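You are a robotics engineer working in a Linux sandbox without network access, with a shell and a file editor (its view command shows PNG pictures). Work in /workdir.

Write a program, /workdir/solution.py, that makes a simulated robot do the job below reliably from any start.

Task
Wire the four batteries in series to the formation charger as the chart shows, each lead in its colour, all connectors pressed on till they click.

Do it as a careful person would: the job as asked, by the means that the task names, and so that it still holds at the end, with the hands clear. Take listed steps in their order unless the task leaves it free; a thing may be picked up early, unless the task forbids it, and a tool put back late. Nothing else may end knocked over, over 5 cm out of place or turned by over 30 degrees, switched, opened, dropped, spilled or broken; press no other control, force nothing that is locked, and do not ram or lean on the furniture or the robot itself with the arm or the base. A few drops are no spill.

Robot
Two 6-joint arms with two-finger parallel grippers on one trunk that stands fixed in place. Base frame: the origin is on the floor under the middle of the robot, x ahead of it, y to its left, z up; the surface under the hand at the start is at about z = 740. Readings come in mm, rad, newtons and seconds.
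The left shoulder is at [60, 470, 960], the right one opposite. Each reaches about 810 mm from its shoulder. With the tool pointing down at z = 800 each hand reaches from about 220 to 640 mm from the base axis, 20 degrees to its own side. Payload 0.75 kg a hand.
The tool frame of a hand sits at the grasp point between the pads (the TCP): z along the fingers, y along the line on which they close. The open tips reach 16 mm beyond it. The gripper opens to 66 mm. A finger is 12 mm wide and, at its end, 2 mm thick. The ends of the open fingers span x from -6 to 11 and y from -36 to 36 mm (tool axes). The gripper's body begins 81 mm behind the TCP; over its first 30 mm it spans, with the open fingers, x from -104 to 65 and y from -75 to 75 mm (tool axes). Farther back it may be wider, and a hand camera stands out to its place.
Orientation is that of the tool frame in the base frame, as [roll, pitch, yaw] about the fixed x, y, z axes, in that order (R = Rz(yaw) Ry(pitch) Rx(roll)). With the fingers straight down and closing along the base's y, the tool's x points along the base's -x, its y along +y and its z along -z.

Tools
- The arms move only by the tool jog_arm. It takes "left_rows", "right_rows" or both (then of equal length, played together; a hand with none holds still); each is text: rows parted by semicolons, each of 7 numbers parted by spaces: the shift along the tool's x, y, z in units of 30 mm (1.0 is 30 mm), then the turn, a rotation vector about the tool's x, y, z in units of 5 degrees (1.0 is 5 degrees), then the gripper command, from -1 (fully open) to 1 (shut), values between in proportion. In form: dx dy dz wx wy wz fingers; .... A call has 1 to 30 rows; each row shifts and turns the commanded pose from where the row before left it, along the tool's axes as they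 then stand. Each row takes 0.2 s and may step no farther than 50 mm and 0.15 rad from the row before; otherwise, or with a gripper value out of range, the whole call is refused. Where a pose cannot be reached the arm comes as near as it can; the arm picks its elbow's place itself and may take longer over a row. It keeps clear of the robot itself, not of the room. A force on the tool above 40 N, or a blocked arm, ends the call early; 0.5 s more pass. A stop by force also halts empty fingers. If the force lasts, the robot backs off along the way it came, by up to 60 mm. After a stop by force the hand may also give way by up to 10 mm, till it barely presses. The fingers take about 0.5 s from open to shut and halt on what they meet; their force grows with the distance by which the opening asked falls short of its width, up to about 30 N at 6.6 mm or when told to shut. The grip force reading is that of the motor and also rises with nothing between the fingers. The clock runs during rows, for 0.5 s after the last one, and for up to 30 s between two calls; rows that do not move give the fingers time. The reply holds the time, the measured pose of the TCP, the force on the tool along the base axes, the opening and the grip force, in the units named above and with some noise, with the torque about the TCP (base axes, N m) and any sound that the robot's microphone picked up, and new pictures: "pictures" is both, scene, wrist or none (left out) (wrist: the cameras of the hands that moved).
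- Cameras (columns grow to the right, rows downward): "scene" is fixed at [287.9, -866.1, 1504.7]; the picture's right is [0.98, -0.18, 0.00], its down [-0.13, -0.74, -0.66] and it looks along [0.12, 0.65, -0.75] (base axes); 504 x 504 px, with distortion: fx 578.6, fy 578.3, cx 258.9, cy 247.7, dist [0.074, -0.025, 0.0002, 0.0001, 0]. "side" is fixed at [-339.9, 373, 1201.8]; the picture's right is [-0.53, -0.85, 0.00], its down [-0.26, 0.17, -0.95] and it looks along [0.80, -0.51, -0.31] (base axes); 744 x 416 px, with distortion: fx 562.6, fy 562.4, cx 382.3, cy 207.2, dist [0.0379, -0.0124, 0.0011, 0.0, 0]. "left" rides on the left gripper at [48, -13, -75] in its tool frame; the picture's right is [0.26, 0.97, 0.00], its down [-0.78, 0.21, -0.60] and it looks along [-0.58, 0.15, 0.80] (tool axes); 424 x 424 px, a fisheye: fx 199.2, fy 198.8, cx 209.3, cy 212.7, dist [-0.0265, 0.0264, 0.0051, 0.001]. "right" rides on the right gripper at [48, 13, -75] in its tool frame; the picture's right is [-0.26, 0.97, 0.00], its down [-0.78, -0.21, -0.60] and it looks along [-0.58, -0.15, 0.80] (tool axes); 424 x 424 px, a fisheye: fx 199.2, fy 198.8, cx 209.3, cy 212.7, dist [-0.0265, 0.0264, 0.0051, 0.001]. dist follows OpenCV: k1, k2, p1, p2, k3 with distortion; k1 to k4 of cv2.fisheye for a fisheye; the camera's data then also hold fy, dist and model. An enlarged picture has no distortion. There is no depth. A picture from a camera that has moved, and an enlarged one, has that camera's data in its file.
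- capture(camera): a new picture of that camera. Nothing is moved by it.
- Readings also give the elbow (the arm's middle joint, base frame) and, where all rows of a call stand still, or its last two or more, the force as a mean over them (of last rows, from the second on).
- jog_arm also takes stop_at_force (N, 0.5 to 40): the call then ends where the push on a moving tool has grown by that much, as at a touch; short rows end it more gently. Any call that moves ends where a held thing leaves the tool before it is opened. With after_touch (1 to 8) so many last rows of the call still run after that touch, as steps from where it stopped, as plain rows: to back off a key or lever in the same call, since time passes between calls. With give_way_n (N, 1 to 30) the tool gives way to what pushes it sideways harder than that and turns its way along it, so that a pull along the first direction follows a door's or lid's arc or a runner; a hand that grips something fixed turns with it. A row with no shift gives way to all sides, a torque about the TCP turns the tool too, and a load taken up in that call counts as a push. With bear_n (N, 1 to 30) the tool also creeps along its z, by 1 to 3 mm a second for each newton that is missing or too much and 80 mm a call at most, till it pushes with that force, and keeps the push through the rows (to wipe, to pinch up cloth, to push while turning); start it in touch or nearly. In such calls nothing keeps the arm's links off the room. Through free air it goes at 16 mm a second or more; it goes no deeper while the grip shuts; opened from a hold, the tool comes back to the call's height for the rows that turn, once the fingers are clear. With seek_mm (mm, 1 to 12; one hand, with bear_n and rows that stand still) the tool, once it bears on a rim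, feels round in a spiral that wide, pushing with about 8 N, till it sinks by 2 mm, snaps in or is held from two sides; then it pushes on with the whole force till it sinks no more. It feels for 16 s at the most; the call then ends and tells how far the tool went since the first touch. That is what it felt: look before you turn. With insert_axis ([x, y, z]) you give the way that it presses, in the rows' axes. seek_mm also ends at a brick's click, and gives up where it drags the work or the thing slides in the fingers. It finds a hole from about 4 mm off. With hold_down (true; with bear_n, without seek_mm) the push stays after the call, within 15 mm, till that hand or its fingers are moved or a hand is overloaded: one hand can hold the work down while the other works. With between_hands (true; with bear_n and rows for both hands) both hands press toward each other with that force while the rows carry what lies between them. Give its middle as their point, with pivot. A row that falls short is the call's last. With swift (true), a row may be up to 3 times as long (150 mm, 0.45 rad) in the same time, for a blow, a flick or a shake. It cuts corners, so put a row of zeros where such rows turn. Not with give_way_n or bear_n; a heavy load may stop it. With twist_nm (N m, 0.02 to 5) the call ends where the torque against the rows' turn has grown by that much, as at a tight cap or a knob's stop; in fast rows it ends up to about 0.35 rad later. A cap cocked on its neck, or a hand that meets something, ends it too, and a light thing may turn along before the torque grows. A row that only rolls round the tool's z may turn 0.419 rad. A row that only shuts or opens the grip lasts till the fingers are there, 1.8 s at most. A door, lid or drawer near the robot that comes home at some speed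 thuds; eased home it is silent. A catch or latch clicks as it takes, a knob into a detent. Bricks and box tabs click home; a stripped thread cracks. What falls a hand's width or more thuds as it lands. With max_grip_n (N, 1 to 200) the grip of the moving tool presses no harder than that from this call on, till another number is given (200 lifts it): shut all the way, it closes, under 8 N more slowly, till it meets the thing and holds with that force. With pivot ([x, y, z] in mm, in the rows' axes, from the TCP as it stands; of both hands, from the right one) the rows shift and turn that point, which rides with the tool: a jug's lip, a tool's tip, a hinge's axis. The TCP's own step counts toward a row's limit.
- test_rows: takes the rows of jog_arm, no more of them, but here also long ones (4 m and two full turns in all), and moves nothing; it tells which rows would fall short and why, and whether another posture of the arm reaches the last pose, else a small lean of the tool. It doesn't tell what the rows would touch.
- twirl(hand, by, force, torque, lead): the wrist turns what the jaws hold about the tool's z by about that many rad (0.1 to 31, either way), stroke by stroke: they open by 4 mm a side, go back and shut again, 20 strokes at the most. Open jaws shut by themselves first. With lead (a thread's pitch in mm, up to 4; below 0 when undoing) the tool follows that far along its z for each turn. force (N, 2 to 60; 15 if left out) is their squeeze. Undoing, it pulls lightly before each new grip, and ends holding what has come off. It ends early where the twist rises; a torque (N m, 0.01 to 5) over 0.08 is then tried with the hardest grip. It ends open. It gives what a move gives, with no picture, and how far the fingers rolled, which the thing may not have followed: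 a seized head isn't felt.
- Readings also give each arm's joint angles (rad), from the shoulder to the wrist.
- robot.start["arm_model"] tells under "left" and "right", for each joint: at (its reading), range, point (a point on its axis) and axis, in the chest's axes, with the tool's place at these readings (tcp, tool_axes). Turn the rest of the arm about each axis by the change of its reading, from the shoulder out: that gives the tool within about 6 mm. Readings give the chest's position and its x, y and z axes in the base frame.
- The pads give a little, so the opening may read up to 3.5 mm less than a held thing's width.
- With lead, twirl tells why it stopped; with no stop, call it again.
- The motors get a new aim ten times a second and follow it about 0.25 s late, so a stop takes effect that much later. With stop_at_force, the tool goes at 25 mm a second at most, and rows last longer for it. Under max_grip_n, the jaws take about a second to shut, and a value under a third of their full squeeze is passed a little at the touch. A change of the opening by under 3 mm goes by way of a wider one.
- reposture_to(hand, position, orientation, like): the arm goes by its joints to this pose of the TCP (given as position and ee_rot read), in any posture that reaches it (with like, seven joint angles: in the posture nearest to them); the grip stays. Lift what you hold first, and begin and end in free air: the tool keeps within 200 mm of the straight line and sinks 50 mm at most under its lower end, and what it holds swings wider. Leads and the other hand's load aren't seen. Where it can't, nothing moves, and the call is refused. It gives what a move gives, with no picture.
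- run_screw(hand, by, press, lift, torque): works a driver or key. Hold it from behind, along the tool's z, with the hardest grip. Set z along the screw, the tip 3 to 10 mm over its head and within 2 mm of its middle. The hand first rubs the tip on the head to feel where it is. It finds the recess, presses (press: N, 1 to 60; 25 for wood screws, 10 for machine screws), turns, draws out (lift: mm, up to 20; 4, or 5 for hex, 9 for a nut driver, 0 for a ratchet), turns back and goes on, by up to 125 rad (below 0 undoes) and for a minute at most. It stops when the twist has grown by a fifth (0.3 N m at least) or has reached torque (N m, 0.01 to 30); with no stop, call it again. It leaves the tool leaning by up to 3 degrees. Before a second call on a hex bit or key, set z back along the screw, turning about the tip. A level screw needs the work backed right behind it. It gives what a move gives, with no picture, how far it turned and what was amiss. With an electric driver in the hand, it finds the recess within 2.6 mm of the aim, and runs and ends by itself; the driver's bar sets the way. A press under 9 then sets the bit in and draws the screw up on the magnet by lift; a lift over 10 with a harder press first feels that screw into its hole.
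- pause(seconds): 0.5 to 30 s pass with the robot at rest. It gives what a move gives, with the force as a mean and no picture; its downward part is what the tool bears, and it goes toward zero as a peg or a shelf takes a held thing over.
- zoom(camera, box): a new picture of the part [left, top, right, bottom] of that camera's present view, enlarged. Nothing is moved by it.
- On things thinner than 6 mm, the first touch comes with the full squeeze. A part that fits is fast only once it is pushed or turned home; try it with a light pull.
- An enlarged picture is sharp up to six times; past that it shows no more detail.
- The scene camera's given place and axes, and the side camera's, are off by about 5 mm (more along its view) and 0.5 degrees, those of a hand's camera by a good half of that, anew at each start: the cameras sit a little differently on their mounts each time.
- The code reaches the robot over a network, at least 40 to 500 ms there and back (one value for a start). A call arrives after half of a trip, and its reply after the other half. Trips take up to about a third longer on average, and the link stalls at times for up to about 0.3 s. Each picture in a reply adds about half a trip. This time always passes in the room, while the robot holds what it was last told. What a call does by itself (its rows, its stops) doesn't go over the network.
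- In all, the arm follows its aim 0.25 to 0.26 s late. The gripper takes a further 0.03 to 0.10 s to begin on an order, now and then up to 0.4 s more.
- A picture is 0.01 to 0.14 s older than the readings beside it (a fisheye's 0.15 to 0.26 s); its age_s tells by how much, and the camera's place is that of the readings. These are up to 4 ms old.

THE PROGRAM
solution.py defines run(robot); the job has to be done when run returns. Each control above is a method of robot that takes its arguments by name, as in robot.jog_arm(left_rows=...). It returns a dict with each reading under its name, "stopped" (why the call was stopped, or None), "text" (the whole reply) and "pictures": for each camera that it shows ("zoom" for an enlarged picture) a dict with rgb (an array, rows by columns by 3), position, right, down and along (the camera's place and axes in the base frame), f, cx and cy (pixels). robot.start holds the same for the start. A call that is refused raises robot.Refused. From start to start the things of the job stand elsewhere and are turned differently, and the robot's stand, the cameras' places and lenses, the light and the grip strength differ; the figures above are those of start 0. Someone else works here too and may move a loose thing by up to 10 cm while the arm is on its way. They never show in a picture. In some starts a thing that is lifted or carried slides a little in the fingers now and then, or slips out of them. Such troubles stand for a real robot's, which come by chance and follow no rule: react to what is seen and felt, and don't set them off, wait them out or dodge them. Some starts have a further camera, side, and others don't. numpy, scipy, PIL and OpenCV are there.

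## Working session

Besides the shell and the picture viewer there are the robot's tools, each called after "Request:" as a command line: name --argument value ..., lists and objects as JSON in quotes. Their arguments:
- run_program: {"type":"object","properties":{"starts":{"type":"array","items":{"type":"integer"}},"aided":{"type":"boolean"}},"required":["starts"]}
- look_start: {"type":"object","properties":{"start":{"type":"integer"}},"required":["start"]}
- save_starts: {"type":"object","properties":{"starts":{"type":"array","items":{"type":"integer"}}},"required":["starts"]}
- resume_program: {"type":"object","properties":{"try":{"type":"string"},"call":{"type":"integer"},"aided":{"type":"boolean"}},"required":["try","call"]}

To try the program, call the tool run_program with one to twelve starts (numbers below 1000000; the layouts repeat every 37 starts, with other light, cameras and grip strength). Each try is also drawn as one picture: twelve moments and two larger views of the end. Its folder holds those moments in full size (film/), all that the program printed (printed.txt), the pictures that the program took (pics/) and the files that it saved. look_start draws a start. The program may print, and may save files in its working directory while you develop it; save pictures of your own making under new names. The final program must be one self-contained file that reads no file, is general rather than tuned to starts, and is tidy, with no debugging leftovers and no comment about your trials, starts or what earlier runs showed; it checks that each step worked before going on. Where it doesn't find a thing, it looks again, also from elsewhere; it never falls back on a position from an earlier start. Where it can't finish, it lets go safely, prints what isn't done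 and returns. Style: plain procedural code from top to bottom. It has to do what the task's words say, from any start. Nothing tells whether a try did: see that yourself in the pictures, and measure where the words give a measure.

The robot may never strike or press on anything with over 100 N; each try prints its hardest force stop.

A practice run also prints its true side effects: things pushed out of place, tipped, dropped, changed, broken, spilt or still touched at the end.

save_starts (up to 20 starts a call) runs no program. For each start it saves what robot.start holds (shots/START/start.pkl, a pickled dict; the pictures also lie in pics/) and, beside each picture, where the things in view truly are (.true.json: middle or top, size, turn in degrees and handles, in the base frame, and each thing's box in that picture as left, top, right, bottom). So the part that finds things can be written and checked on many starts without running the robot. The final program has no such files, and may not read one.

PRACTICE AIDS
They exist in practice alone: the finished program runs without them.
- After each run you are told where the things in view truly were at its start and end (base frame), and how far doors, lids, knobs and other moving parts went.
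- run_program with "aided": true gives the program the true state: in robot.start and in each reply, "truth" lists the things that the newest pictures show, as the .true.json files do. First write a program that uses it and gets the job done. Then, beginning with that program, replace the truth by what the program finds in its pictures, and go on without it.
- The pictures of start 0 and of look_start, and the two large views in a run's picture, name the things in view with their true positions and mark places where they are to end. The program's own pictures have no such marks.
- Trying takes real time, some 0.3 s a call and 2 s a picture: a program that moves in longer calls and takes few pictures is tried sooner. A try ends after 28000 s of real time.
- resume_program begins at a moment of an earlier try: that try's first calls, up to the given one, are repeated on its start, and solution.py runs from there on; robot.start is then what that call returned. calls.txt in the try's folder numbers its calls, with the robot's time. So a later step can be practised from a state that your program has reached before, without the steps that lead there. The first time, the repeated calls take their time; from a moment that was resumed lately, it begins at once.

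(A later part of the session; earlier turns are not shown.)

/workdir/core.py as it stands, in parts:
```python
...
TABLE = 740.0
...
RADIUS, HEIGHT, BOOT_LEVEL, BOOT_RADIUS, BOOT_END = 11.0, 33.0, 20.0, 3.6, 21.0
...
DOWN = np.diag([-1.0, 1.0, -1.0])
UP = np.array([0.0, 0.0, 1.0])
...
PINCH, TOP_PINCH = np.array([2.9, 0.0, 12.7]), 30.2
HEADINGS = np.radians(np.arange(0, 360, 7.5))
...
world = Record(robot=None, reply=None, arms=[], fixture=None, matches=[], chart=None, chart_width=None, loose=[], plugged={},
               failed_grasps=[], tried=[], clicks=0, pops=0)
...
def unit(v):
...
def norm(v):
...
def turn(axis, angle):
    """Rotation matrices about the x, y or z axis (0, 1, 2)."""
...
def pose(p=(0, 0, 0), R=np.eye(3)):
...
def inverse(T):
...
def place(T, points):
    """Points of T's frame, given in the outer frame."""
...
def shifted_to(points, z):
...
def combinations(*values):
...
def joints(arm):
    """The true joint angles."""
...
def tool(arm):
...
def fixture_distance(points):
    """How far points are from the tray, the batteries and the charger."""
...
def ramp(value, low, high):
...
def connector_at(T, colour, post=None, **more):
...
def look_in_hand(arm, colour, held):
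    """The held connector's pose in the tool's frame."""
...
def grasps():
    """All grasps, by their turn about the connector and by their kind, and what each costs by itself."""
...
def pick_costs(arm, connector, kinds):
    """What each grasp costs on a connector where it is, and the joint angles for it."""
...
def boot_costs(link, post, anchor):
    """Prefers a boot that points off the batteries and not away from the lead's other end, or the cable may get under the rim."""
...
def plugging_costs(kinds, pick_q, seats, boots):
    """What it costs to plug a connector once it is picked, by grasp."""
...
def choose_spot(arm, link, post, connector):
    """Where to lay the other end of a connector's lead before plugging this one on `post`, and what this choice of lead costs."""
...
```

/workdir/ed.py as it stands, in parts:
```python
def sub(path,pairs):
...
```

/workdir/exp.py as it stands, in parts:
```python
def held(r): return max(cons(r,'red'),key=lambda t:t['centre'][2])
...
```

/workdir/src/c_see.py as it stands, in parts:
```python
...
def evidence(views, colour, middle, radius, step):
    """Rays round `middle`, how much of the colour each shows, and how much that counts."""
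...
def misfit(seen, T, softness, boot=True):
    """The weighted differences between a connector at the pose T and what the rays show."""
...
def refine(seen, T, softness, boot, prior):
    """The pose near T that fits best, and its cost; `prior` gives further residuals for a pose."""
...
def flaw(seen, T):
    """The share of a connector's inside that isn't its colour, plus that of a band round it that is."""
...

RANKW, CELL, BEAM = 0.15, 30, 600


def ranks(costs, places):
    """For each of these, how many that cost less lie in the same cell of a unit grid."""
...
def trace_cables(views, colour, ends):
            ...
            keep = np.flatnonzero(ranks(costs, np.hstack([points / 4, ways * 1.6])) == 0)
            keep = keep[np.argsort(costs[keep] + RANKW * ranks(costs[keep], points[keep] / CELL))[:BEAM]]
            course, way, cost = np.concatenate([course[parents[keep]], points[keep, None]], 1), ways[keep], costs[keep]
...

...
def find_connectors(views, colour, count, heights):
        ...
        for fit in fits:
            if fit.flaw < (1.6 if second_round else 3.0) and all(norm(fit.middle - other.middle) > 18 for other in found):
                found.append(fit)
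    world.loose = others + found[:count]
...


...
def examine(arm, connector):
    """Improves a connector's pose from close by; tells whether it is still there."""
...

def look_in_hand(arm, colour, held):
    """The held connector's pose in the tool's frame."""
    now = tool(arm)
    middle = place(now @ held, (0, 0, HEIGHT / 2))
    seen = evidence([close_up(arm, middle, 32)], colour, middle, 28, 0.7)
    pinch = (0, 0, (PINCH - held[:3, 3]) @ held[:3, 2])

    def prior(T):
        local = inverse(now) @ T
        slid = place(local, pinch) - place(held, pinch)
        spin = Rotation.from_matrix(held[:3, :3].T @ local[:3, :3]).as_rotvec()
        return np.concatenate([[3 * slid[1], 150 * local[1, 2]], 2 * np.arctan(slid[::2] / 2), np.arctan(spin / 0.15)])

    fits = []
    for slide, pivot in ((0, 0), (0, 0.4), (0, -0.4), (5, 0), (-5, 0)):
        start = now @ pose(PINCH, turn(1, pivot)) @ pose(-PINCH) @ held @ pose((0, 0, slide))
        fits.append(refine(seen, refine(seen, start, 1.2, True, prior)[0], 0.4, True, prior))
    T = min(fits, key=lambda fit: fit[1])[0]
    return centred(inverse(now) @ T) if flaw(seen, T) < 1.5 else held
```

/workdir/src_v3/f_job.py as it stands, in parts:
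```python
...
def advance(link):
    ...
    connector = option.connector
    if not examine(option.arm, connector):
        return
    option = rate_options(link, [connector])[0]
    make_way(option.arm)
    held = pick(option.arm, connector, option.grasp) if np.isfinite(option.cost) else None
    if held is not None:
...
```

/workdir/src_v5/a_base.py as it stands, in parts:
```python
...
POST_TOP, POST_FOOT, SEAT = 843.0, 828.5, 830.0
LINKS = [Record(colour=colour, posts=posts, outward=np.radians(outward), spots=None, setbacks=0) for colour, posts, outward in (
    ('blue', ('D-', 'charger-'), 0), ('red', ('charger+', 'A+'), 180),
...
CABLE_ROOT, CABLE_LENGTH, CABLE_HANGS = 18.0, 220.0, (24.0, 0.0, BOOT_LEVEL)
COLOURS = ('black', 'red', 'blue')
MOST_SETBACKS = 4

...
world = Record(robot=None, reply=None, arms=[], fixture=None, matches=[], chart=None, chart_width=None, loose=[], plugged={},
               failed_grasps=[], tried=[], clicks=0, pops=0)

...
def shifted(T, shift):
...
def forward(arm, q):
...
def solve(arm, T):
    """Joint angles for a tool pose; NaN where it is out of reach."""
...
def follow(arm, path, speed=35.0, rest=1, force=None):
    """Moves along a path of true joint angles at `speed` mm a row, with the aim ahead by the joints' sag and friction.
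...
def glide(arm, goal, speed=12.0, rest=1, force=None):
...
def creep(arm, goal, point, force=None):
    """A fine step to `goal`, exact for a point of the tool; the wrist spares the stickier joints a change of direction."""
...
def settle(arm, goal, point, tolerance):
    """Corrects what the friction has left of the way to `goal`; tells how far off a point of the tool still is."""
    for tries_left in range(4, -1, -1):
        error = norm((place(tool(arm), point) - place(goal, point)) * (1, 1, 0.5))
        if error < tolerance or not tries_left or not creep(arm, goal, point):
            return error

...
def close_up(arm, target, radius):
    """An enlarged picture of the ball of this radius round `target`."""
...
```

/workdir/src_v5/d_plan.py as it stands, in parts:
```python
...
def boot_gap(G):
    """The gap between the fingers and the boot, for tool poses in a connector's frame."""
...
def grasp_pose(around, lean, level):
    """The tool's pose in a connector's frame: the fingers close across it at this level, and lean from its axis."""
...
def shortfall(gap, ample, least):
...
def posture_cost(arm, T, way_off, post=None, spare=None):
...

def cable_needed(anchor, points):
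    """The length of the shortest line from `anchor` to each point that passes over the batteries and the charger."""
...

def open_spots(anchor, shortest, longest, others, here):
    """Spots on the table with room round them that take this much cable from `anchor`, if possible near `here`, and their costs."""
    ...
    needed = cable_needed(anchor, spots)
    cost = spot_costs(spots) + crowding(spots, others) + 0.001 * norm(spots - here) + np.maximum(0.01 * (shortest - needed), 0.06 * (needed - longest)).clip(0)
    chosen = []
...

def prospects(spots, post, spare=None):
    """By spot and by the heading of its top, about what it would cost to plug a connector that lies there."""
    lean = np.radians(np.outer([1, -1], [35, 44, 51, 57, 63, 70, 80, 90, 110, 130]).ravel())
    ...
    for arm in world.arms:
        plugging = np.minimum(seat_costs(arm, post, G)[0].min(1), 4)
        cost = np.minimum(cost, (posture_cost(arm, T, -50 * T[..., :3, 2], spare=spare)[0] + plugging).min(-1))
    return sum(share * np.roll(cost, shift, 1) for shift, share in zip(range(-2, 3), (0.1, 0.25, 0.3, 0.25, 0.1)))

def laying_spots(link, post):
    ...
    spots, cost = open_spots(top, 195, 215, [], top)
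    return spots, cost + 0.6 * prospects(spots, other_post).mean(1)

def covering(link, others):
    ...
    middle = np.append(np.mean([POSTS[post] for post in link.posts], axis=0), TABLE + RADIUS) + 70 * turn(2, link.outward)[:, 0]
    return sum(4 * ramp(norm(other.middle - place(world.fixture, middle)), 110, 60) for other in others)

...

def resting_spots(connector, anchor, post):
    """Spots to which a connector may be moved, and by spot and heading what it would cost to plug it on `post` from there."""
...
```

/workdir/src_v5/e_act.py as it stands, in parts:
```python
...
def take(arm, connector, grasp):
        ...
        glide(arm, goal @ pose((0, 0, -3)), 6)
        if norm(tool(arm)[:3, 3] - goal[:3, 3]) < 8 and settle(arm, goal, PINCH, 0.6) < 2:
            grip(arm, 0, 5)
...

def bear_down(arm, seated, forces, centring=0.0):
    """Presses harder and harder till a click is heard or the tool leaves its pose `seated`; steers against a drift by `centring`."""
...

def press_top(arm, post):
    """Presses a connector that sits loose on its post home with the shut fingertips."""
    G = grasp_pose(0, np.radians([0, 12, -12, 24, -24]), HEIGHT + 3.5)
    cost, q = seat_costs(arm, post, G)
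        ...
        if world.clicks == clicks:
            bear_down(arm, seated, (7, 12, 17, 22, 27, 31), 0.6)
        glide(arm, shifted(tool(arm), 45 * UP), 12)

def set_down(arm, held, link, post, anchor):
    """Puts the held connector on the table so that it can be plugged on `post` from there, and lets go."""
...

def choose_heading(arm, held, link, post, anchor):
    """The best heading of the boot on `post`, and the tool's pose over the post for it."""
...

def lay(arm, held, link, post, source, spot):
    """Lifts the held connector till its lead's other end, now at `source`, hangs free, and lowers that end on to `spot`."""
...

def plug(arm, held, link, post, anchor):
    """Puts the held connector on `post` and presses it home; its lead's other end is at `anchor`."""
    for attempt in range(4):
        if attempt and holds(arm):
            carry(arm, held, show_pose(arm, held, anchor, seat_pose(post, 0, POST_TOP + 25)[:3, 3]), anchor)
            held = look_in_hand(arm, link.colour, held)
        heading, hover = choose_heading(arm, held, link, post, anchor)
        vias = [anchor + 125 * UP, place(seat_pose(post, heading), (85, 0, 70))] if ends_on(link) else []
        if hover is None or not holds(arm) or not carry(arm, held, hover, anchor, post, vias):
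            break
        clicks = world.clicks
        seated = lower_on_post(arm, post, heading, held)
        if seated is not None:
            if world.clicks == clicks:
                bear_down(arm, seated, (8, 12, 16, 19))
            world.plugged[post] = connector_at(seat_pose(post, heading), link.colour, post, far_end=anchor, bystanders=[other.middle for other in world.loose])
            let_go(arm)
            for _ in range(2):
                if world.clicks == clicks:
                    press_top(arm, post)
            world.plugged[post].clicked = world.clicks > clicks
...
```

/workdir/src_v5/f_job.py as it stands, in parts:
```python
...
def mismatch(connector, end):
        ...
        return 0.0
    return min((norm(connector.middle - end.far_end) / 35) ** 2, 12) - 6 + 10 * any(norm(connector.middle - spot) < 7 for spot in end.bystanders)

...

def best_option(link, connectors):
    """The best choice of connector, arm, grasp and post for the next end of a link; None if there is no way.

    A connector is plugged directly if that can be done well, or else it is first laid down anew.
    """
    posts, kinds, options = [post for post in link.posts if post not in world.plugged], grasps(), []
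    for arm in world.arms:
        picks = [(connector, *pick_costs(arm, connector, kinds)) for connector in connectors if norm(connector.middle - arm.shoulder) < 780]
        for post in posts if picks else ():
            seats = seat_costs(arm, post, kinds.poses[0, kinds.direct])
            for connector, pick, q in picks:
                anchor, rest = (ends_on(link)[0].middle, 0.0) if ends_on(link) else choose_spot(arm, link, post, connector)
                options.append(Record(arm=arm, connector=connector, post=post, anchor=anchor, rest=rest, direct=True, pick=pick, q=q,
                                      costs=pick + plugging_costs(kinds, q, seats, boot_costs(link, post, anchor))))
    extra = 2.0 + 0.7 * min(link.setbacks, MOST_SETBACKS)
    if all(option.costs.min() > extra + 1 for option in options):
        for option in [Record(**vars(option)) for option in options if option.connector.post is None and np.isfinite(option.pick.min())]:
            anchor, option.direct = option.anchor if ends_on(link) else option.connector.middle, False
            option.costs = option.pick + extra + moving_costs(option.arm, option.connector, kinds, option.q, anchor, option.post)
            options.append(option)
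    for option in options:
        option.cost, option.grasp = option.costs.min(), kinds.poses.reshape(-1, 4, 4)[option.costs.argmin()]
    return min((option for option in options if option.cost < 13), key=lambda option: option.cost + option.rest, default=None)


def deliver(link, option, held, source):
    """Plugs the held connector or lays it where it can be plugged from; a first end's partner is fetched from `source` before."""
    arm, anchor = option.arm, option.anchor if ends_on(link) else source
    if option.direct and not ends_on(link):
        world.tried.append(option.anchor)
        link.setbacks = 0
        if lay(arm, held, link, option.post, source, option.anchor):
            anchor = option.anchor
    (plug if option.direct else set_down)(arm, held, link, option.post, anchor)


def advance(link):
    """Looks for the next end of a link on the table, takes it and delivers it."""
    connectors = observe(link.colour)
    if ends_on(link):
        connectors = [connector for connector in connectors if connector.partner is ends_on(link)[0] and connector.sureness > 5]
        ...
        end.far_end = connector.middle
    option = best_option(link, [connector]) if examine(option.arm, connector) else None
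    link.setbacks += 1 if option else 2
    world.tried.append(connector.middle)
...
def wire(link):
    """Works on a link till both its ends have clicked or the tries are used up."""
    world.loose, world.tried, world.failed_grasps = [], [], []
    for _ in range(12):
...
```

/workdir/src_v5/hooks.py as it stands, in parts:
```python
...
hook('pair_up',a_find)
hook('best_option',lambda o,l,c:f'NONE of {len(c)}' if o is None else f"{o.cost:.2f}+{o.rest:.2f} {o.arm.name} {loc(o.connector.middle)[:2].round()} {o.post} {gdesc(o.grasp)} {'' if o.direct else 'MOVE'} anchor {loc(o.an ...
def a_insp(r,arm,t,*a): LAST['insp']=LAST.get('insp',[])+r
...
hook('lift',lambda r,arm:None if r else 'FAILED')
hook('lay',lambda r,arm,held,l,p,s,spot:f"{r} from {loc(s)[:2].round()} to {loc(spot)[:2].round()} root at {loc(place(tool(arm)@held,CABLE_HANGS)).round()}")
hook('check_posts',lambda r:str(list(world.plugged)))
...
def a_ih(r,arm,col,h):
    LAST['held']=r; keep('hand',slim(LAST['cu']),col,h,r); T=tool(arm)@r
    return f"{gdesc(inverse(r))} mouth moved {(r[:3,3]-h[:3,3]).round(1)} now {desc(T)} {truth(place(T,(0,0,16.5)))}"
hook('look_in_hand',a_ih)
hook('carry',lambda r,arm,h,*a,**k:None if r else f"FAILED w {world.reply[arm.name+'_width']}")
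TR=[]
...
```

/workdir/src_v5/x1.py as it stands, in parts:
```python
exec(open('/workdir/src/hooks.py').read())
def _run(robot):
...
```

```bash
cd /workdir; cat ed.py; cat > /tmp/e1.py <<'EOF'
from ed import sub
sub('src/d_plan.py',[
(('def cable_needed(','def cable_needed('),'''def pivoting_costs(kinds, plugging):
    """What it costs to plug a picked connector once it is pivoted in the fingers to a lean that costs less, by grasp."""
    costs = np.full(plugging.shape, np.inf)
    for level, sign in zip(*combinations([5.5, 8], [1, -1])):
        best = np.inf
        for k in np.flatnonzero((kinds.level == level) & (sign * kinds.lean > 0.7) & (abs(kinds.lean) < 3)):
            costs[:, k] = best + 0.5 * ramp(abs(kinds.lean[k]), 1.6, 2.8) + 0.04 * (level - 5.5)
            best = np.where(np.isfinite(kinds.cost[:, k]), np.minimum(best, plugging[:, k] + kinds.cost[:, k]), np.inf)
    boot_under = unit(kinds.poses[..., :2, 2])[..., 0]
    return costs + shortfall(0.55 - boot_under, 0.3, 0)


'''),
("plugging = np.minimum(seat_costs(arm, post, G)[0].min(1), 4)","plugging = np.minimum(seat_costs(arm, post, G)[0].min(1), 2.5)"),
("def prospects(spots, post, spare=None):","def prospects(spots, post):"),
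('"""By spot and by the heading of its top, about what it would cost to plug a connector that lies there."""','"""About what it would cost to plug a connector that lies at these spots, whichever way it points."""'),
("(posture_cost(arm, T, -50 * T[..., :3, 2], spare=spare)[0] + plugging)","(posture_cost(arm, T, -50 * T[..., :3, 2])[0] + plugging)"),
("    return sum(share * np.roll(cost, shift, 1) for shift, share in zip(range(-2, 3), (0.1, 0.25, 0.3, 0.25, 0.1)))","    return cost.mean(1)"),
("cost + 0.6 * prospects(spots, other_post).mean(1)","cost + 0.6 * prospects(spots, other_post)"),
("sum(4 * ramp(norm(other.middle - place(world.fixture, middle))","sum(6 * ramp(norm(other.middle - place(world.fixture, middle))"),
])
s=open('src/d_plan.py').read()
s=s[:s.index('def resting_spots(')]+'''def parking_spot(arm, source, busy):
    """An open spot for the end of a lead that is now at `source`, away from the place `busy`."""
    spots = bench_spots(10, 45)
    cost = spot_costs(spots) + crowding(spots, world.loose) + 3 * ramp(norm(spots - busy), 220, 60) + 0.002 * norm(spots - source)
    return spots[np.argmin(cost + 3 * ramp(norm((spots - arm.shoulder)[:, :2]), 520, 620))]


def resting_poses(arm, held, anchor, busy):
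    """Tool poses at which the held connector is just over an open spot of the table, away from `busy`; the best first."""
    heading, tilt = combinations(HEADINGS[::2], np.radians(np.arange(-50, 51, 10)))
    R = turn(2, heading) @ turn(1, tilt) @ DOWN
    rise, boot = (R @ held[:3, 2])[:, 2], R @ held[:3, 0]
    height = np.maximum(HEIGHT / 2 * abs(rise) + RADIUS * np.sqrt(1 - np.minimum(rise ** 2, 1)), BOOT_RADIUS - BOOT_END * boot[:, 2]) + 2
    own = np.interp(rise, [-1, -0.75, -0.1, 0.1, 0.9, 0.99], [4, 1.5, 0, 0, 1, 0]) + 0.3 * tilt ** 2
    poses = []
    for spot, cost in zip(*open_spots(anchor, 110, 200, tool(arm)[:3, 3])):
        T = pose(shifted_to(spot, TABLE) + height[:, None] * UP - R @ place(held, (0, 0, HEIGHT / 2)), R)
        total, q = posture_cost(arm, T, -50 * R[:, :, 2])
        total = 0.5 * total + own + cost + 0.3 * (1 - boot @ unit(anchor - spot)) + 0.1 * np.nan_to_num(abs(q[:, 5] - joints(arm)[5]))
        total += 3 * ramp(norm(spot - busy), 150, 50) + sum(0.5 * ramp(norm(spot - other), 50, 20) for other in world.tried)
        poses += [(total[k], T[k]) for k in np.argsort(total)[:2] if np.isfinite(total[k])]
    return [T for _, T in sorted(poses, key=lambda item: item[0])]


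def lean_of(held):
    return np.arctan2(held[..., 0, 2], -held[..., 2, 2])


def pivoted(held, lean):
    """The pose in the tool's frame of the held connector once it has pivoted between the pads to this lean."""
    return pose(PINCH, turn(1, lean_of(held) - lean)) @ pose(-PINCH) @ held


def pivot_plans(arm, held, link, post, anchor):
    """Ways to pivot the held connector for plugging: it lies on the table, and the tool swings toward its top.

    Each is a list of tool poses with the connector's last pose in the tool's frame; the best come first.
    """
    (spots, spot_cost), plans = open_spots(anchor, 60, 195, tool(arm)[:3, 3]), []
    for lean in np.sign(lean_of(held)) * np.radians([37, 44, 51, 57, 63, 70]):
        stages = pivoted(held, np.linspace(lean_of(held), lean, 9))
        gaps = boot_gap(inverse(stages))
        own = shortfall(gaps[-1], 4.0, -0.5) + shortfall(gaps[1:].min(), 1.0, -1.0) + seat_costs(arm, post, inverse(stages[-1:]))[0].min()
        if abs(lean) > abs(lean_of(held)) or np.isinf(own):
            continue
        rim, dip = np.array([RADIUS, 0, HEIGHT]), np.clip(abs(lean_of(stages)) - np.pi / 2, 0, 0.6)
        for roll in (0, -0.25, 0.25):
            spin = turn(2, roll - np.arctan2(stages[-1, 2, 1], stages[-1, 2, 0]))
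            C = lying_poses(spots)[:, :, None] @ pose(rim, turn(1, dip)) @ pose(-rim, spin)
            T = C @ inverse(stages)
            (first, q_first), (last, q_last) = (posture_cost(arm, T[:, :, k], 35 * UP) for k in (0, -1))
            cost = own + spot_cost[:, None] + 0.5 * first + last + 2 * ramp(spin[0, 0], 0.25, 0.6) + abs(roll)
            cost += np.nan_to_num(0.1 * abs(q_first[..., 5] - joints(arm)[5]) + 0.3 * abs(q_first - q_last).max(-1))
            cost += 0.2 * (1 - np.sum(C[:, :, -1, :3, 0] * unit(anchor - spots)[:, None], -1))
            plans += [(cost[k, row.argmin()], T[k, row.argmin()], stages[-1]) for k, row in enumerate(cost) if np.isfinite(row.min())]
    return [plan[1:] for plan in sorted(plans, key=lambda plan: plan[0])]
'''
s=s.replace('def open_spots(anchor, shortest, longest, others, here):','def open_spots(anchor, shortest, longest, here, others=None):')
open('src/d_plan.py','w').write(s)
EOF
python3 /tmp/e1.py; grep -n "def pivoting_costs" -A16 src/d_plan.py; grep -n "open_spots" src/*.py
```

```text
def sub(path,pairs):
    s=open(path).read()
    for a,b in pairs:
        if isinstance(a,tuple):
            i=s.index(a[0]); j=s.index(a[1],i) if a[1] else len(s); s=s[:i]+b+s[j:]
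        else:
            assert s.count(a)==1,(path,a,s.count(a)); s=s.replace(a,b)
    open(path,'w').write(s)
111:def pivoting_costs(kinds, plugging):
112-    """What it costs to plug a picked connector once it is pivoted in the fingers to a lean that costs less, by grasp."""
113-    costs = np.full(plugging.shape, np.inf)
114-    for level, sign in zip(*combinations([5.5, 8], [1, -1])):
115-        best = np.inf
116-        for k in np.flatnonzero((kinds.level == level) & (sign * kinds.lean > 0.7) & (abs(kinds.lean) < 3)):
117-            costs[:, k] = best + 0.5 * ramp(abs(kinds.lean[k]), 1.6, 2.8) + 0.04 * (level - 5.5)
118-            best = np.where(np.isfinite(kinds.cost[:, k]), np.minimum(best, plugging[:, k] + kinds.cost[:, k]), np.inf)
119-    boot_under = unit(kinds.poses[..., :2, 2])[..., 0]
120-    return costs + shortfall(0.55 - boot_under, 0.3, 0)
121-
122-
123-def cable_needed(anchor, points):
124-    """The length of the shortest line from `anchor` to each point that passes over the batteries and the charger."""
125-    line = anchor + np.linspace(0, 1, 30)[:, None] * (points[:, None] - anchor)
126-    local, ground = place(inverse(world.fixture), line), np.zeros(line.shape[:2])
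127-    for low, high in BLOCKS:
src/d_plan.py:158:def open_spots(anchor, shortest, longest, here, others=None):
src/d_plan.py:189:    spots, cost = open_spots(top, 195, 215, [], top)
src/d_plan.py:223:    for spot, cost in zip(*open_spots(anchor, 110, 200, tool(arm)[:3, 3])):
src/d_plan.py:246:    (spots, spot_cost), plans = open_spots(anchor, 60, 195, tool(arm)[:3, 3]), []
```

```bash
cd /workdir; cat > /tmp/e2.py <<'EOF'
from ed import sub
sub('src/d_plan.py',[
("def open_spots(anchor, shortest, longest, here, others=None):","def open_spots(anchor, shortest, longest, here):"),
("crowding(spots, others) + 0.001 * norm(spots - here)","crowding(spots, world.loose) + 0.001 * norm(spots - here)"),
("open_spots(top, 195, 215, [], top)","open_spots(top, 195, 215, top)"),
])
sub('src/a_base.py',[
("""    for tries_left in range(4, -1, -1):
        error = norm((place(tool(arm), point) - place(goal, point)) * (1, 1, 0.5))
        if error < tolerance or not tries_left or not creep(arm, goal, point):
""","""    for tries in range(9):
        error = norm((place(tool(arm), point) - place(goal, point)) * (1, 1, 0.5))
        if error < tolerance + 0.3 * max(tries - 2, 0) or tries == 8 or not creep(arm, goal, point):
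"""),
("spots=None, setbacks=0)","spots=None, setbacks=0, clearings=0)"),
("failed_grasps=[], tried=[],","failed_grasps=[], tried=[], phantoms=[],"),
])
sub('src/e_act.py',[
("settle(arm, goal, PINCH, 0.6) < 2:","settle(arm, goal, PINCH, 0.6) < 2.8:"),
("G = grasp_pose(0, np.radians([0, 12, -12, 24, -24]), HEIGHT + 3.5)","""lean = np.radians([0, 12, -12, 24, -24, 35, -35, 45, -45])
    G = grasp_pose(0, lean, HEIGHT + 3.5 * np.cos(lean) + 4.5 * abs(np.sin(lean)))"""),
(("def set_down(","def choose_heading("),'''def bring_down(arm, held, goal, anchor):
    """Takes the held connector to the tool pose `goal`, at which it is on the table."""
    vias = [anchor + 125 * UP] if abs(solve(arm, goal) - joints(arm))[5] > 1.6 else []
    return holds(arm) and carry(arm, held, shifted(goal, 18 * UP), anchor, vias=vias) and glide(arm, shifted(goal, 3 * UP), 6)


def set_down(arm, held, link, anchor, busy):
    """Puts the held connector on the table, away from the place `busy`, and lets go."""
    for goal in resting_poses(arm, held, anchor, busy)[:6]:
        if bring_down(arm, held, goal, anchor):
            creep(arm, goal, PINCH)
            break
    for end in ends_on(link):
        end.far_end = shifted_to(place(tool(arm) @ held, (0, 0, HEIGHT / 2)), TABLE + RADIUS)
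    let_go(arm)


def pivot(arm, held, link, post, anchor):
    """Lets the table turn the held connector between the pads till it can be plugged; gives its new pose in the tool's frame."""
    for poses, expected in pivot_plans(arm, held, link, post, anchor)[:6]:
        if bring_down(arm, held, poses[0], anchor):
            follow(arm, solve(arm, poses), 4, force=2)
            creep(arm, poses[-1], PINCH, force=3)
            glide(arm, shifted(tool(arm), 35 * UP), 8, force=0)
            return check_hold(arm, expected, link, post, anchor)
    return held


def check_hold(arm, held, link, post, anchor):
    """The held connector's pose in the tool's frame as pictures show it, or None."""
    for _ in range(2):
        if holds(arm):
            carry(arm, held, show_pose(arm, held, anchor, seat_pose(post, 0, POST_TOP + 25)[:3, 3]), anchor)
            seen = look_in_hand(arm, link.colour, held)
            if seen is not None:
                return seen
    return None


'''),
(("def lay(","def plug("),'''def lay(arm, held, wrist, source, spot):
    """Lifts the held connector till its lead's other end, now at `source`, hangs free, and lowers that end on to `spot`.

    The wrist ends up turned as it is for the tool pose `wrist`.
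    """
    track, point = np.vstack([np.linspace(tool(arm)[:3, 3], source, 20), np.linspace(source, spot, 20)]), place(held, CABLE_HANGS)
    height = CABLE_LENGTH + (945 if fixture_distance(shifted_to(track, TABLE + RADIUS)).min() < 3 else 825)
    q = reach_with(arm, solve(arm, wrist)[None], point, spot[None] + (CABLE_LENGTH + 5) * UP)[0]
    return carry(arm, held, forward(arm, q), None, vias=[shifted_to(source, height), shifted_to(spot, height)])


'''),
(("def plug(",None),'''def plug(arm, held, link, post, anchor):
    """Puts the held connector on `post` and presses it home; its lead's other end is at `anchor`. Tells whether it got on."""
    heading, hover = choose_heading(arm, held, link, post, anchor)
    vias = [anchor + 125 * UP, place(seat_pose(post, heading), (85, 0, 70))] if ends_on(link) else []
    if hover is None or not holds(arm) or not carry(arm, held, hover, anchor, post, vias):
        return False
    clicks = world.clicks
    seated = lower_on_post(arm, post, heading, held)
    if seated is None:
        return False
    if world.clicks == clicks:
        bear_down(arm, seated, (10, 15, 19, 22, 25, 28))
    world.plugged[post] = connector_at(seat_pose(post, heading), link.colour, post, far_end=anchor, bystanders=[other.middle for other in world.loose])
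    let_go(arm)
    for _ in range(2):
        if world.clicks == clicks:
            press_top(arm, post)
    world.plugged[post].clicked = world.clicks > clicks
    return True
'''),
])
EOF
python3 /tmp/e2.py; python3 s2.py 026 v | head -70
```

```text
37 er+   -0/10.3 press1 834.7 4.7|2 4.7|5 4.4|7 3.3|12
37 er-   12/ 7.6 press1 833.8 3.9|0 3.9|3 3.8|5 2.4|12
37 D-   51/ 6.6 press1 835.4 8.5|1 8.5|7 6.7|11 4.2|14
37 C-   24/13.3 press1 835.2 5.3|3 5.2|8 4.9|9 3.8|13
37 D+   44/30.0 press1 835. 5.1|0 5.1|5 4.7|9 4.2|13
37 C+   -0/11.1 bear 836.6 6.7|1 6.5|1 6.3|9 2.8|12*
38 er-    0/ 7.8 press1 831. 1.3|0 1.1|3 0.9|8 0.9|11
38 D-   44/31.0 press1 834.4 4.4|0 4.4|4 3.9|9 2.7|12
38 er+   -0/10.1 press1 834. 4.2|1 3.9|4 2.9|11 2.8|12
38 C-   24/14.2 press2 834.5 4.5|0 4.3|3 4.4|5 4.2|6
38 D+  -36/29.9 bear 835.1 5.0|1 4.6|7 4.4|5 9.1|11*
38 B+   12/11.2 press1 833.3 3.4|-0 4.2|5 2.6|10 2.4|13
40 D-   44/30.3 press1 833.6 2.5|12 2.6|10 2.3|12 1.5|13
40 er+   13/13.2 bear 830.4 0.5|1 0.5|0 9.7|10*
40 A+   51/ 7.5 NO 835.9 6.0|0 5.9|5 5.0|10 4.3|12
40 A+   -0/10.5 press1 832.8 2.8|0 2.8|4 2.2|8 1.1|13
40 C-   35/12.8 press1 832.2 2.6|1 2.5|5 0.9|11 0.1|13
40 C-  -24/11.9 press1 833.2 3.5|0 3.2|9 3.2|7 3.2|7
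40 C-  -24/12.2 press2 835.9 5.9|0 4.2|10 4.1|10 3.6|12
40 C-  -24/10.5 press1 834.3 4.5|-0 4.5|-2 4.1|8 3.2|12
40 B-  -12/29.3 press1 832.7 2.9|0 2.8|-0 2.7|6 2.7|4
40 C+  -12/ 9.8 press1 834.3 4.3|0 4.0|4 3.7|7 3.5|11
41 er-  -12/11.0 press1 835.5 5.8|-1 5.7|1 5.6|5 4.4|10
41 D-   51/29.9 press1 835.1 5.7|1 5.8|5 4.6|10 3.6|14
41 er+  -24/13.7 press1 834.7 4.9|-2 5.0|3 4.7|10 4.1|12
41 C-  -24/10.6 bear 833.5 3.4|-1 3.5|5 3.5|10 0.5|13*
41 C+   70/ 6.8 press1 833.8 3.8|6 3.7|19 3.8|15 3.9|25
41 C-   26/11.4 press1 833.3 3.4|-1 3.5|4 3.5|9 3.3|14
42 er+  -35/15.8 bear 835.6 5.4|5 4.9|10 4.1|13 0.5|13*
42 er-   12/10.4 press1 833.3 3.4|-2 3.3|2 3.3|7 2.8|12
42 D-   57/30.8 bear 833.7 3.9|5 3.0|10 2.9|12 8.7|12*
42 B+   12/ 9.8 press1 833.3 3.3|1 3.1|5 2.6|8 1.6|11
42 A-  -70/ 4.4 press1 831.7 1.9|7 1.7|15 1.5|18 1.5|22
42 B-   63/ 5.9 bear 830.5 0.1|6*
48 er-  -24/10.6 press1 834.4 4.4|-0 4.3|4 3.9|8 2.3|12
48 D-   44/29.1 bear 830.1 9.6|6 7.2|15*
48 er+   -0/11.0 bear 832.7 2.8|-1 2.7|6 2.6|9 8.9|10*
48 A+  -80/ 4.7 press1 831.8 1.8|-0 1.6|9 1.5|13 1.5|16
48 D+  -57/29.2 bear 832.7 2.8|1 2.8|5 2.4|10 0.3|12*
48 B+    0/ 9.2 press1 833.9 4.0|-1 3.9|4 3.0|12 0.2|11
48 B+    0/ 7.6 press1 835.2 5.2|3 5.2|3 5.1|7 4.0|10
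51 er-   12/13.0 press1 833.9 3.8|0 3.9|2 3.8|8 3.6|8
51 er+   12/14.7 press1 836.2 6.2|-0 6.2|4 6.2|8 5.6|10
51 C-  -12/10.1 press1 834.5 4.6|-1 4.6|3 4.0|8 3.0|11
51 D+   51/13.3 NO 834. 4.1|-1 4.1|5 2.9|11 2.9|7
51 D+  -24/ 9.6 NO 834.2 4.5|-0 4.4|5 4.2|7 3.0|11
51 B+    0/10.0 press1 833.9 4.0|-1 4.0|2 3.9|9 3.9|6
53 er+   -1/10.4 bear 834. 4.1|-2 3.8|7 2.7|13 8.5|11*
53 A+  -75/10.2 bear 832.9 2.8|-3 2.7|9 0.9|11*
53 er-   -1/10.3 press1 834.1 4.1|-1 3.5|9 3.3|10 3.0|12
53 C-   12/13.4 press1 833.5 3.8|-3 3.7|3 3.3|7 3.3|7
53 D+  -51/29.6 press1 835.5 5.4|2 5.4|4 4.9|10 3.9|12
53 B+   -0/12.0 press1 832.3 2.4|-3 2.4|2 2.1|7 1.9|8
53 A-  -70/ 4.6 press1 835.5 5.5|-2 5.4|8 4.4|11 2.8|15
56 er-   12/11.8 press1 833.9 4.1|-2 4.0|5 4.1|-1 4.0|8
56 D-   51/31.6 bear 833.7 3.8|1 3.6|5 2.8|11 8.9|13*
56 er+  -12/10.8 press1 834.3 4.3|-2 4.3|2 4.2|2 3.5|10
56 A+   51/29.9 press1 834.5 4.4|-1 4.3|1 3.9|8 3.1|12
56 C-   -0/10.2 press1 834.3 4.3|-1 4.3|1 4.1|7 3.0|11
56 D+   51/ 4.1 press1 834.6 4.7|3 4.6|7 4.2|11 2.1|13
56 B+   27/14.8 press1 833.9 3.9|-0 3.8|6 3.1|11 0.8|10
56 B+   -0/11.4 press1 834.1 4.2|-2 3.9|8 3.0|12 2.5|13
56 B+    0/ 8.6 press1 834.6 4.5|-0 4.5|8 4.0|10 3.3|14
56 C+   -0/ 8.8 press1 835.4 5.5|-1 5.4|1 5.4|3 1.7|11
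64 er-   12/28.4 bear 831.6 1.7|2 1.7|1 1.6|6 8.3|10*
64 D-   64/30.8 bear 832.4 2.3|2 2.1|7 1.3|12 7.6|12*
64 er+   13/11.4 bear 832.4 2.3|0 2.2|5 1.5|11 8.3|12*
64 C-   35/ 7.7 NO 834.5 4.7|-1 4.6|4 4.4|8 3.0|13
64 C-   35/11.1 NO 834.8 4.9|1 4.9|5 4.2|10 3.0|13
64 C-   35/11.2 NO 831. 1.1|-1 1.2|-1 0.7|9 0.7|7
```

```bash
cd /workdir; cat > /tmp/e3.py <<'EOF'
from ed import sub
sub('src/e_act.py',[
(("def bear_down(","def press_top("),'''def bear_down(arm, seated, most, centring=0.0):
    """Presses harder and harder, with up to `most` newtons, till a click is heard or the tool leaves its pose `seated`.

    It steers against a sideways drift by the share `centring`.
    """
    clicks, steer = world.clicks, np.zeros(2)
    for force in np.arange(8, most + 10, 4):
        off = tool(arm)[:3, 3] - seated[:3, 3]
        steer -= centring * off[:2]
        if world.clicks > clicks or off[2] < -5 or norm(off[:2]) > 8:
            break
        if not follow(arm, [solve(arm, shifted(seated, (*steer, off[2] - 0.5)))], rest=2, force=force) or world.reply[arm.name + '_ft_force'][2] > most:
            break
    follow(arm, [joints(arm)], force=4)


'''),
("bear_down(arm, seated, (7, 12, 17, 22, 27, 31), 0.6)","bear_down(arm, seated, 26, 0.6)"),
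("bear_down(arm, seated, (10, 15, 19, 22, 25, 28))","bear_down(arm, seated, 20)"),
])
sub('src/f_job.py',[
("- 6 + 10 * any(","- 6 + 25 * any("),
(("def best_option(","def advance("),'''def best_option(link, connectors):
    """The best choice of connector, arm, grasp and post for the next end of a link; None if there is no way.

    A connector is plugged as it is picked, or pivoted in the fingers first; failing that, it is laid down elsewhere.
    """
    posts, kinds, options = [post for post in link.posts if post not in world.plugged], grasps(), []
    for arm in world.arms:
        picks = [(connector, *pick_costs(arm, connector, kinds)) for connector in connectors if norm(connector.middle - arm.shoulder) < 780]
        for post in posts if picks else ():
            seats = seat_costs(arm, post, kinds.poses[0, kinds.direct])
            for connector, pick, q in picks:
                anchor, rest = (ends_on(link)[0].middle, 0.0) if ends_on(link) else choose_spot(arm, link, post, connector)
                plugging = plugging_costs(kinds, q, seats, boot_costs(link, post, anchor))
                for way, costs in (('plug', plugging), ('pivot', PIVOT_COST + pivoting_costs(kinds, plugging)),
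                                   ('move', 7 + 0.4 * (abs(kinds.lean) - 1.3) ** 2)):
                    options.append(Record(arm=arm, connector=connector, post=post, anchor=anchor, way=way, rest=rest, cost=(pick + costs).min(),
                                          grasp=kinds.poses.reshape(-1, 4, 4)[(pick + costs).argmin()]))
    return min((option for option in options if np.isfinite(option.cost)), key=lambda option: option.cost + option.rest, default=None)


def in_a_heap(link, option, source):
    """Whether the held lead, whose other end is at `source`, shares the place where that end is to be laid with another of its colour."""
    others = [other.middle for other in world.loose if other.colour == link.colour and norm(other.middle - source) > 1]
    own = min(norm(source - option.anchor), norm(option.connector.middle - option.anchor))
    return link.colour == 'black' and link.clearings < 3 and own < 120 and any(norm(other - option.anchor) < 70 for other in others)


def deliver(link, option, held, source):
    """Plugs the held connector, or else puts it down. A first end's partner, at `source`, is laid where it is easy to find."""
    arm, post, first = option.arm, option.post, not ends_on(link)
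    anchor, seen = source if first else option.anchor, held
    if first and (option.way == 'move' or in_a_heap(link, option, source)):
        link.clearings += 1
        spot, seen = parking_spot(arm, source, option.anchor), None
        anchor = spot if lay(arm, held, tool(arm), source, spot) else source
    elif option.way != 'plug':
        seen = pivot(arm, held, link, post, anchor) if option.way == 'pivot' else None
    hover = seen if seen is None else choose_heading(arm, seen, link, post, option.anchor)[1]
    if first and hover is not None:
        world.tried.append(option.anchor)
        link.setbacks = 0
        anchor = option.anchor if lay(arm, seen, hover, source, option.anchor) else source
    for _ in range(4):
        if seen is None:
            break
        held = seen
        if plug(arm, held, link, post, anchor):
            return
        seen = check_hold(arm, held, link, post, anchor)
    set_down(arm, held, link, anchor, option.anchor)


'''),
("""    option = best_option(link, [connector]) if examine(option.arm, connector) else None
""","""    if not examine(option.arm, connector):
        world.phantoms.append(connector.middle)
        option = None
    option = option and best_option(link, [connector])
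"""),
("world.loose, world.tried, world.failed_grasps = [], [], []","world.loose, world.tried, world.failed_grasps, world.phantoms = [], [], [], []"),
])
sub('src/a_base.py',[("MOST_SETBACKS = 4","MOST_SETBACKS, PIVOT_COST = 4, 1.2")])
sub('src/c_see.py',[
("""            if fit.flaw < (1.6 if second_round else 3.0) and all(norm(fit.middle - other.middle) > 18 for other in found):
""","""            taken = [other.middle for other in found] + (world.phantoms if fit.middle[2] > TABLE + 30 else [])
            if fit.flaw < (1.6 if second_round else 3.0) and all(norm(fit.middle - spot) > 18 for spot in taken):
"""),
("RANKW, CELL, BEAM = 0.15, 30, 600\n\n\n",""),
("RANKW * ranks(costs[keep], points[keep] / CELL))[:BEAM]]","0.15 * ranks(costs[keep], points[keep] / 30))[:600]]"),
(("def look_in_hand(",None),'''def look_in_hand(arm, colour, held):
    """The held connector's pose in the tool's frame, or None if the picture doesn't show it clearly."""
    now = tool(arm)
    middle = place(now @ held, (0, 0, HEIGHT / 2))
    view = close_up(arm, middle, 36)
    rough, seen = evidence([view], colour, middle, 34, 1.5), evidence([view], colour, middle, 30, 0.7)
    pinch = (0, 0, (PINCH - held[:3, 3]) @ held[:3, 2])

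    def prior(T):
        local = inverse(now) @ T
        slid = place(local, pinch) - place(held, pinch)
        spin = Rotation.from_matrix(held[:3, :3].T @ local[:3, :3]).as_rotvec()
        return np.concatenate([[3 * slid[1], 150 * local[1, 2]], 2 * np.arctan(slid[::2] / 2), np.arctan(spin / 0.15)])

    if len(seen.shown) < 300:
        return None
    starts = [now @ pivoted(held, lean_of(held) + swing) @ pose((0, 0, slide)) for swing in np.arange(-0.9, 1, 0.15) for slide in (-8, -4, 0, 4, 8)]
    starts = [now @ held] + sorted(starts, key=lambda T: np.sum(misfit(rough, T, 1.5) ** 2) + np.sum(prior(T) ** 2))[:4]
    T = min((refine(seen, refine(rough, start, 1.2, True, prior)[0], 0.4, True, prior) for start in starts), key=lambda fit: fit[1])[0]
    return centred(inverse(now) @ T) if flaw(seen, T) < 1.5 else None
'''),
])
sub('src/hooks.py',[
("{'' if o.direct else 'MOVE'}","{o.way.upper() if o.way!='plug' else ''}"),
("""hook('lay',lambda r,arm,held,l,p,s,spot:""","""hook('pivot',lambda r,arm,held,*a:'None' if r is None else 'UNCHANGED' if r is held else gdesc(inverse(r)))
hook('pivot_plans',lambda r,arm,held,*a:f"{len(r)} "+(f"{gdesc(inverse(r[0][1]))} at {desc(r[0][0][-1]@r[0][1])}" if r else ''))
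hook('in_a_heap',lambda r,*a:'HEAP' if r else None)
_settle=settle
def settle(arm,goal,point,tol):
    global creep
    c0=creep; L=[]
    def creep(*a,**k):
        L.append((place(tool(arm),point)-place(goal,point)).round(1)); return c0(*a,**k)
    try: r=_settle(arm,goal,point,tol)
    finally: creep=c0
    if r>1.7 and len(L)>4: log('settle',round(r,1),tol,*L,'F',world.reply[arm.name+'_ft_force'])
    return r
hook('lay',lambda r,arm,held,w,s,spot:"""),
("""    LAST['held']=r; keep('hand',slim(LAST['cu']),col,h,r); T=tool(arm)@r
""","""    keep('hand',slim(LAST['cu']),col,h,r)
    if r is None: return 'NO FIT '+truth(place(tool(arm)@h,(0,0,16.5)))
    LAST['held']=r; T=tool(arm)@r
"""),
])
EOF
python3 /tmp/e3.py; cat src/x1.py; sed -n 1,200p fake.py
```

```text
exec(open('/workdir/src/hooks.py').read())
def _run(robot):
    restore('/workdir/runs/022_start0/0113_find_black.pkl',robot)
    left,right=world.arms; arm=right
    note(robot.pause(seconds=0.5)); capture(arm); resume(arm)
    c=world.plugged.pop('C-')
    G=grasp_pose(np.radians(0),0.0,np.array(14.0)); goal=c.pose@G
    arm.opening=PICK_OPENING
    print(travel(arm,solve(arm,goal@pose((0,0,-60)))), glide(arm,goal@pose((0,0,-27)),rest=2))
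    close_up(arm,c.middle,34)
    settle(arm,goal@pose((0,0,-22)),PINCH,1.0); glide(arm,goal@pose((0,0,-3)),6); settle(arm,goal,PINCH,0.8)
    grip(arm,0,5); T=tool(arm)
    for f in (0,4,8,12,16,20,24,28):
        ok=follow(arm,[solve(arm,shifted(T,(tool(arm)[2,3]-T[2,3]+0.5)*UP))],rest=3,force=-f)
        log(f,ok,(tool(arm)[:3,3]-T[:3,3]).round(1),world.reply.get('right_mean force'),world.reply.get('heard'),world.reply['right_width'])
        if tool(arm)[2,3]-T[2,3]>8: break
    close_up(arm,c.middle,44)
    glide(arm,shifted(T,30*UP),6); log((tool(arm)[:3,3]-T[:3,3]).round(1),world.reply['right_width'])
    close_up(arm,c.middle+20*UP,54)
import sys,json,pickle,traceback
exec(open('core.py').read()); exec(open('src/z_run.py').read()); exec(open('src/dev.py').read())
def truth_of(s):
    T={}
    for f in('scene','left','right','side'):
        try: L=json.load(open(f'shots/{s}/pics/000_{f}.true.json'))['things']
        except: continue
        for t in L: T[(t['name'],tuple(t['centre']))]=t
    return list(T.values())
FIXES=json.load(open('fixes.json'))
SIM=Record()
def setup(s,seed=0):
    start=pickle.load(open(f'shots/{s}/start.pkl','rb')); world.arms=[new_arm(h,start) for h in('left','right')]
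    world.plugged={}; world.failed_grasps=[]; world.tried=[]; world.clicks=world.pops=0; world.loose=[]; world.reply={'time':0,'left_width':66,'right_width':66}
    for a in world.arms: a.read=a.aim=solve(a,pose(a.shoulder+(260,0,110),DOWN)); a.parked=True
    world.fixture=pose((*FIXES[str(s)],0)); T=truth_of(s); ch=([t for t in T if 'chart' in t['name']]+[dict(centre=world.fixture[:3,3]+(330,50,0),yaw=-90)])[0]
    world.chart=pose((*ch['centre'][:2],0),turn(2,np.radians(ch['yaw']+90)))@pose((-96,0,0)); world.chart_width=235
    SIM.rng=np.random.default_rng(seed+s); SIM.con=[]; SIM.held=None; SIM.gap=99
    L=[]
    for f in('scene','left','right','side'):
        try: A=json.load(open(f'shots/{s}/pics/000_{f}.true.json'))['things']
        except: continue
        for k,t in enumerate(A):
            P=A[k+1:k+3]
            if 'lead' in t['name'] and len(P)==2 and all('connector' in p['name'] for p in P) and P[0]['centre'] not in [l['centre'] for l in L]: L+=P
    for t in L:
        R=turn(2,np.radians(t['yaw']))@turn(0,np.radians(t['tilt'])*SIM.rng.choice([-1,1]))
        P=pose(t['centre'],R)@pose((0,0,-16.5)); SIM.con.append(connector_at(P,t['name'].split()[0],flaw=.1,sureness=99,on=None))
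    for k,c in enumerate(SIM.con): c.mate=SIM.con[k^1]
    for l in LINKS: l.spots=None; l.setbacks=0
def setp(c,P): c.pose=P; c.middle=place(P,(0,0,16.5))
FAULT=float(os.environ.get('FAULT',0))
def send(arm,aims,rest=1):
    arm.parked=False
    if len(aims):
        assert np.isfinite(aims).all()
        arm.aim=aims[-1]; arm.read=arm.aim-sag(arm,arm.aim)-arm.way*arm.play-arm.lead; world.reply['time']+=0.2*len(aims); SIM.path=np.array(aims)
    world.reply['time']+=.7+.2*rest
    if arm.opening==0 and SIM.held is None and not len(aims):
        c=min(SIM.con,key=lambda c:norm(c.middle-tool(arm)[:3,3])); SIM.held=c,inverse(tool(arm))@c.pose,arm; world.reply[arm.name+'_width']=21; c.on=None
    elif SIM.held and SIM.held[2] is arm:
        c,H,_=SIM.held; setp(c,tool(arm)@H)
        if arm.opening>0: SIM.held=None; world.reply[arm.name+'_width']=arm.opening
    return True
def resume(arm): arm.lead=np.zeros(6)
def observe(col):
    world.loose=[c for c in SIM.con if c.on is None]
    for c in world.loose: c.partner=world.plugged[c.mate.on] if c.mate.on else c.mate
    return [c for c in world.loose if c.colour==col and SIM.rng.random()>=FAULT]
def examine(arm,c): make_way(arm); return SIM.rng.random()>=FAULT
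def last_look(arm,c): return c.pose
def look_in_hand(arm,col,h): return h
def check_posts(): pass
def lower_on_post(arm,post,heading,held):
    if SIM.rng.random()<FAULT: return None
    T=seat_pose(post,heading)@inverse(held); glide(arm,T); SIM.held[0].on=post; return T
def bear_down(*a): world.clicks+=SIM.rng.random()>=max(.3,2*FAULT)**(1 if FAULT or len(a[2])<5 else 9)
_lay=lay
def lay(arm,held,link,post,source,spot):
    r=_lay(arm,held,link,post,source,spot); P=place(forward(arm,SIM.path-sag(arm,SIM.path[0]))@held,CABLE_HANGS)
    hi=P[P[:,2]>P[:,2].max()-25]
    SIM.info=f"{r} {loc(source)[:2].round()}->{loc(spot)[:2].round()} top {P[:,2].max():.0f} near src {norm((hi-source)[:,:2]).min():.0f} end off {norm(P[-1]-spot-225*UP):.0f} rows {len(P)}"
    if r:
        p=SIM.held[0].mate; w=unit((seat_pose(post,0)[:3,3]-spot)[:2]); s=spot+np.append(w*SIM.rng.uniform(0,20)+SIM.rng.normal(size=2)*8,0)
        top=SIM.rng.uniform(-np.pi,np.pi); R=turn(2,top)@turn(1,np.pi/2); side=np.sign(R[:2,1]@w)
        setp(p,pose(s,R@turn(2,np.pi-side*SIM.rng.uniform(0,1.8)))@pose((0,0,-16.5)))
    return r
h=open('src/hooks.py').read(); exec(h[:h.index('def keep')]); 
OUT=[]
def log(*a): OUT.append(' '.join(map(str,a)))
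hook('best_option',lambda o,l,c:'NONE' if o is None else f"{o.cost:.2f}+{o.rest:.2f} {o.arm.name} {desc(o.connector.pose)} {o.post} {gdesc(o.grasp)} {'' if o.direct else 'MOVE'}" if len(c)==1 and not (OUT and OUT[-1].startswith('best')) else None)
hook('lay',lambda r,*a:SIM.info); hook('replug',lambda r,*a:'REPLUG'); hook('resting_poses',lambda r,arm,held,*a:desc(r[0]@held) if r else 'FAILED')
hook('carry',lambda r,*a,**k:None if r else 'FAILED'); hook('travel',lambda r,*a:None if r else 'FAILED'); hook('take',lambda r,*a:'FAILED' if r is None else None); hook('plug',lambda r,a,h,l,p,x:p+(f" boot {np.degrees(np.arctan2(*world.plugged[p].pose[1::-1,0])):.0f}" if p in world.plugged else ' FAILED')); hook('glide',lambda r,*a,**k:None if r else 'FAILED')
if __name__=='__main__':
  for s in map(int,sys.argv[2:]):
    setup(s); OUT.clear(); t0=time.time()
    if len(SIM.con)<10: print(s,'only',len(SIM.con)); continue
    try:
        observe('blue')
        for link in sorted(LINKS[:2], key=lambda link: covering(link, [other for other in world.loose if other.colour != link.colour]))+LINKS[2:]: wire(link)
    except Exception: OUT.append(traceback.format_exc())
    n=sum(map(done,LINKS))
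    print('==',s,FIXES[str(s)],'done',n,'moves',sum('resting' in o for o in OUT),'replugs',sum('REPLUG' in o for o in OUT),'fails',sum('FAILED' in o for o in OUT),f'{time.time()-t0:.0f}s',flush=True)
    if sys.argv[1]=='v' or (sys.argv[1]=='f' and (n<5 or any('FAILED' in o for o in OUT))): print('\n'.join(OUT),flush=True)
```

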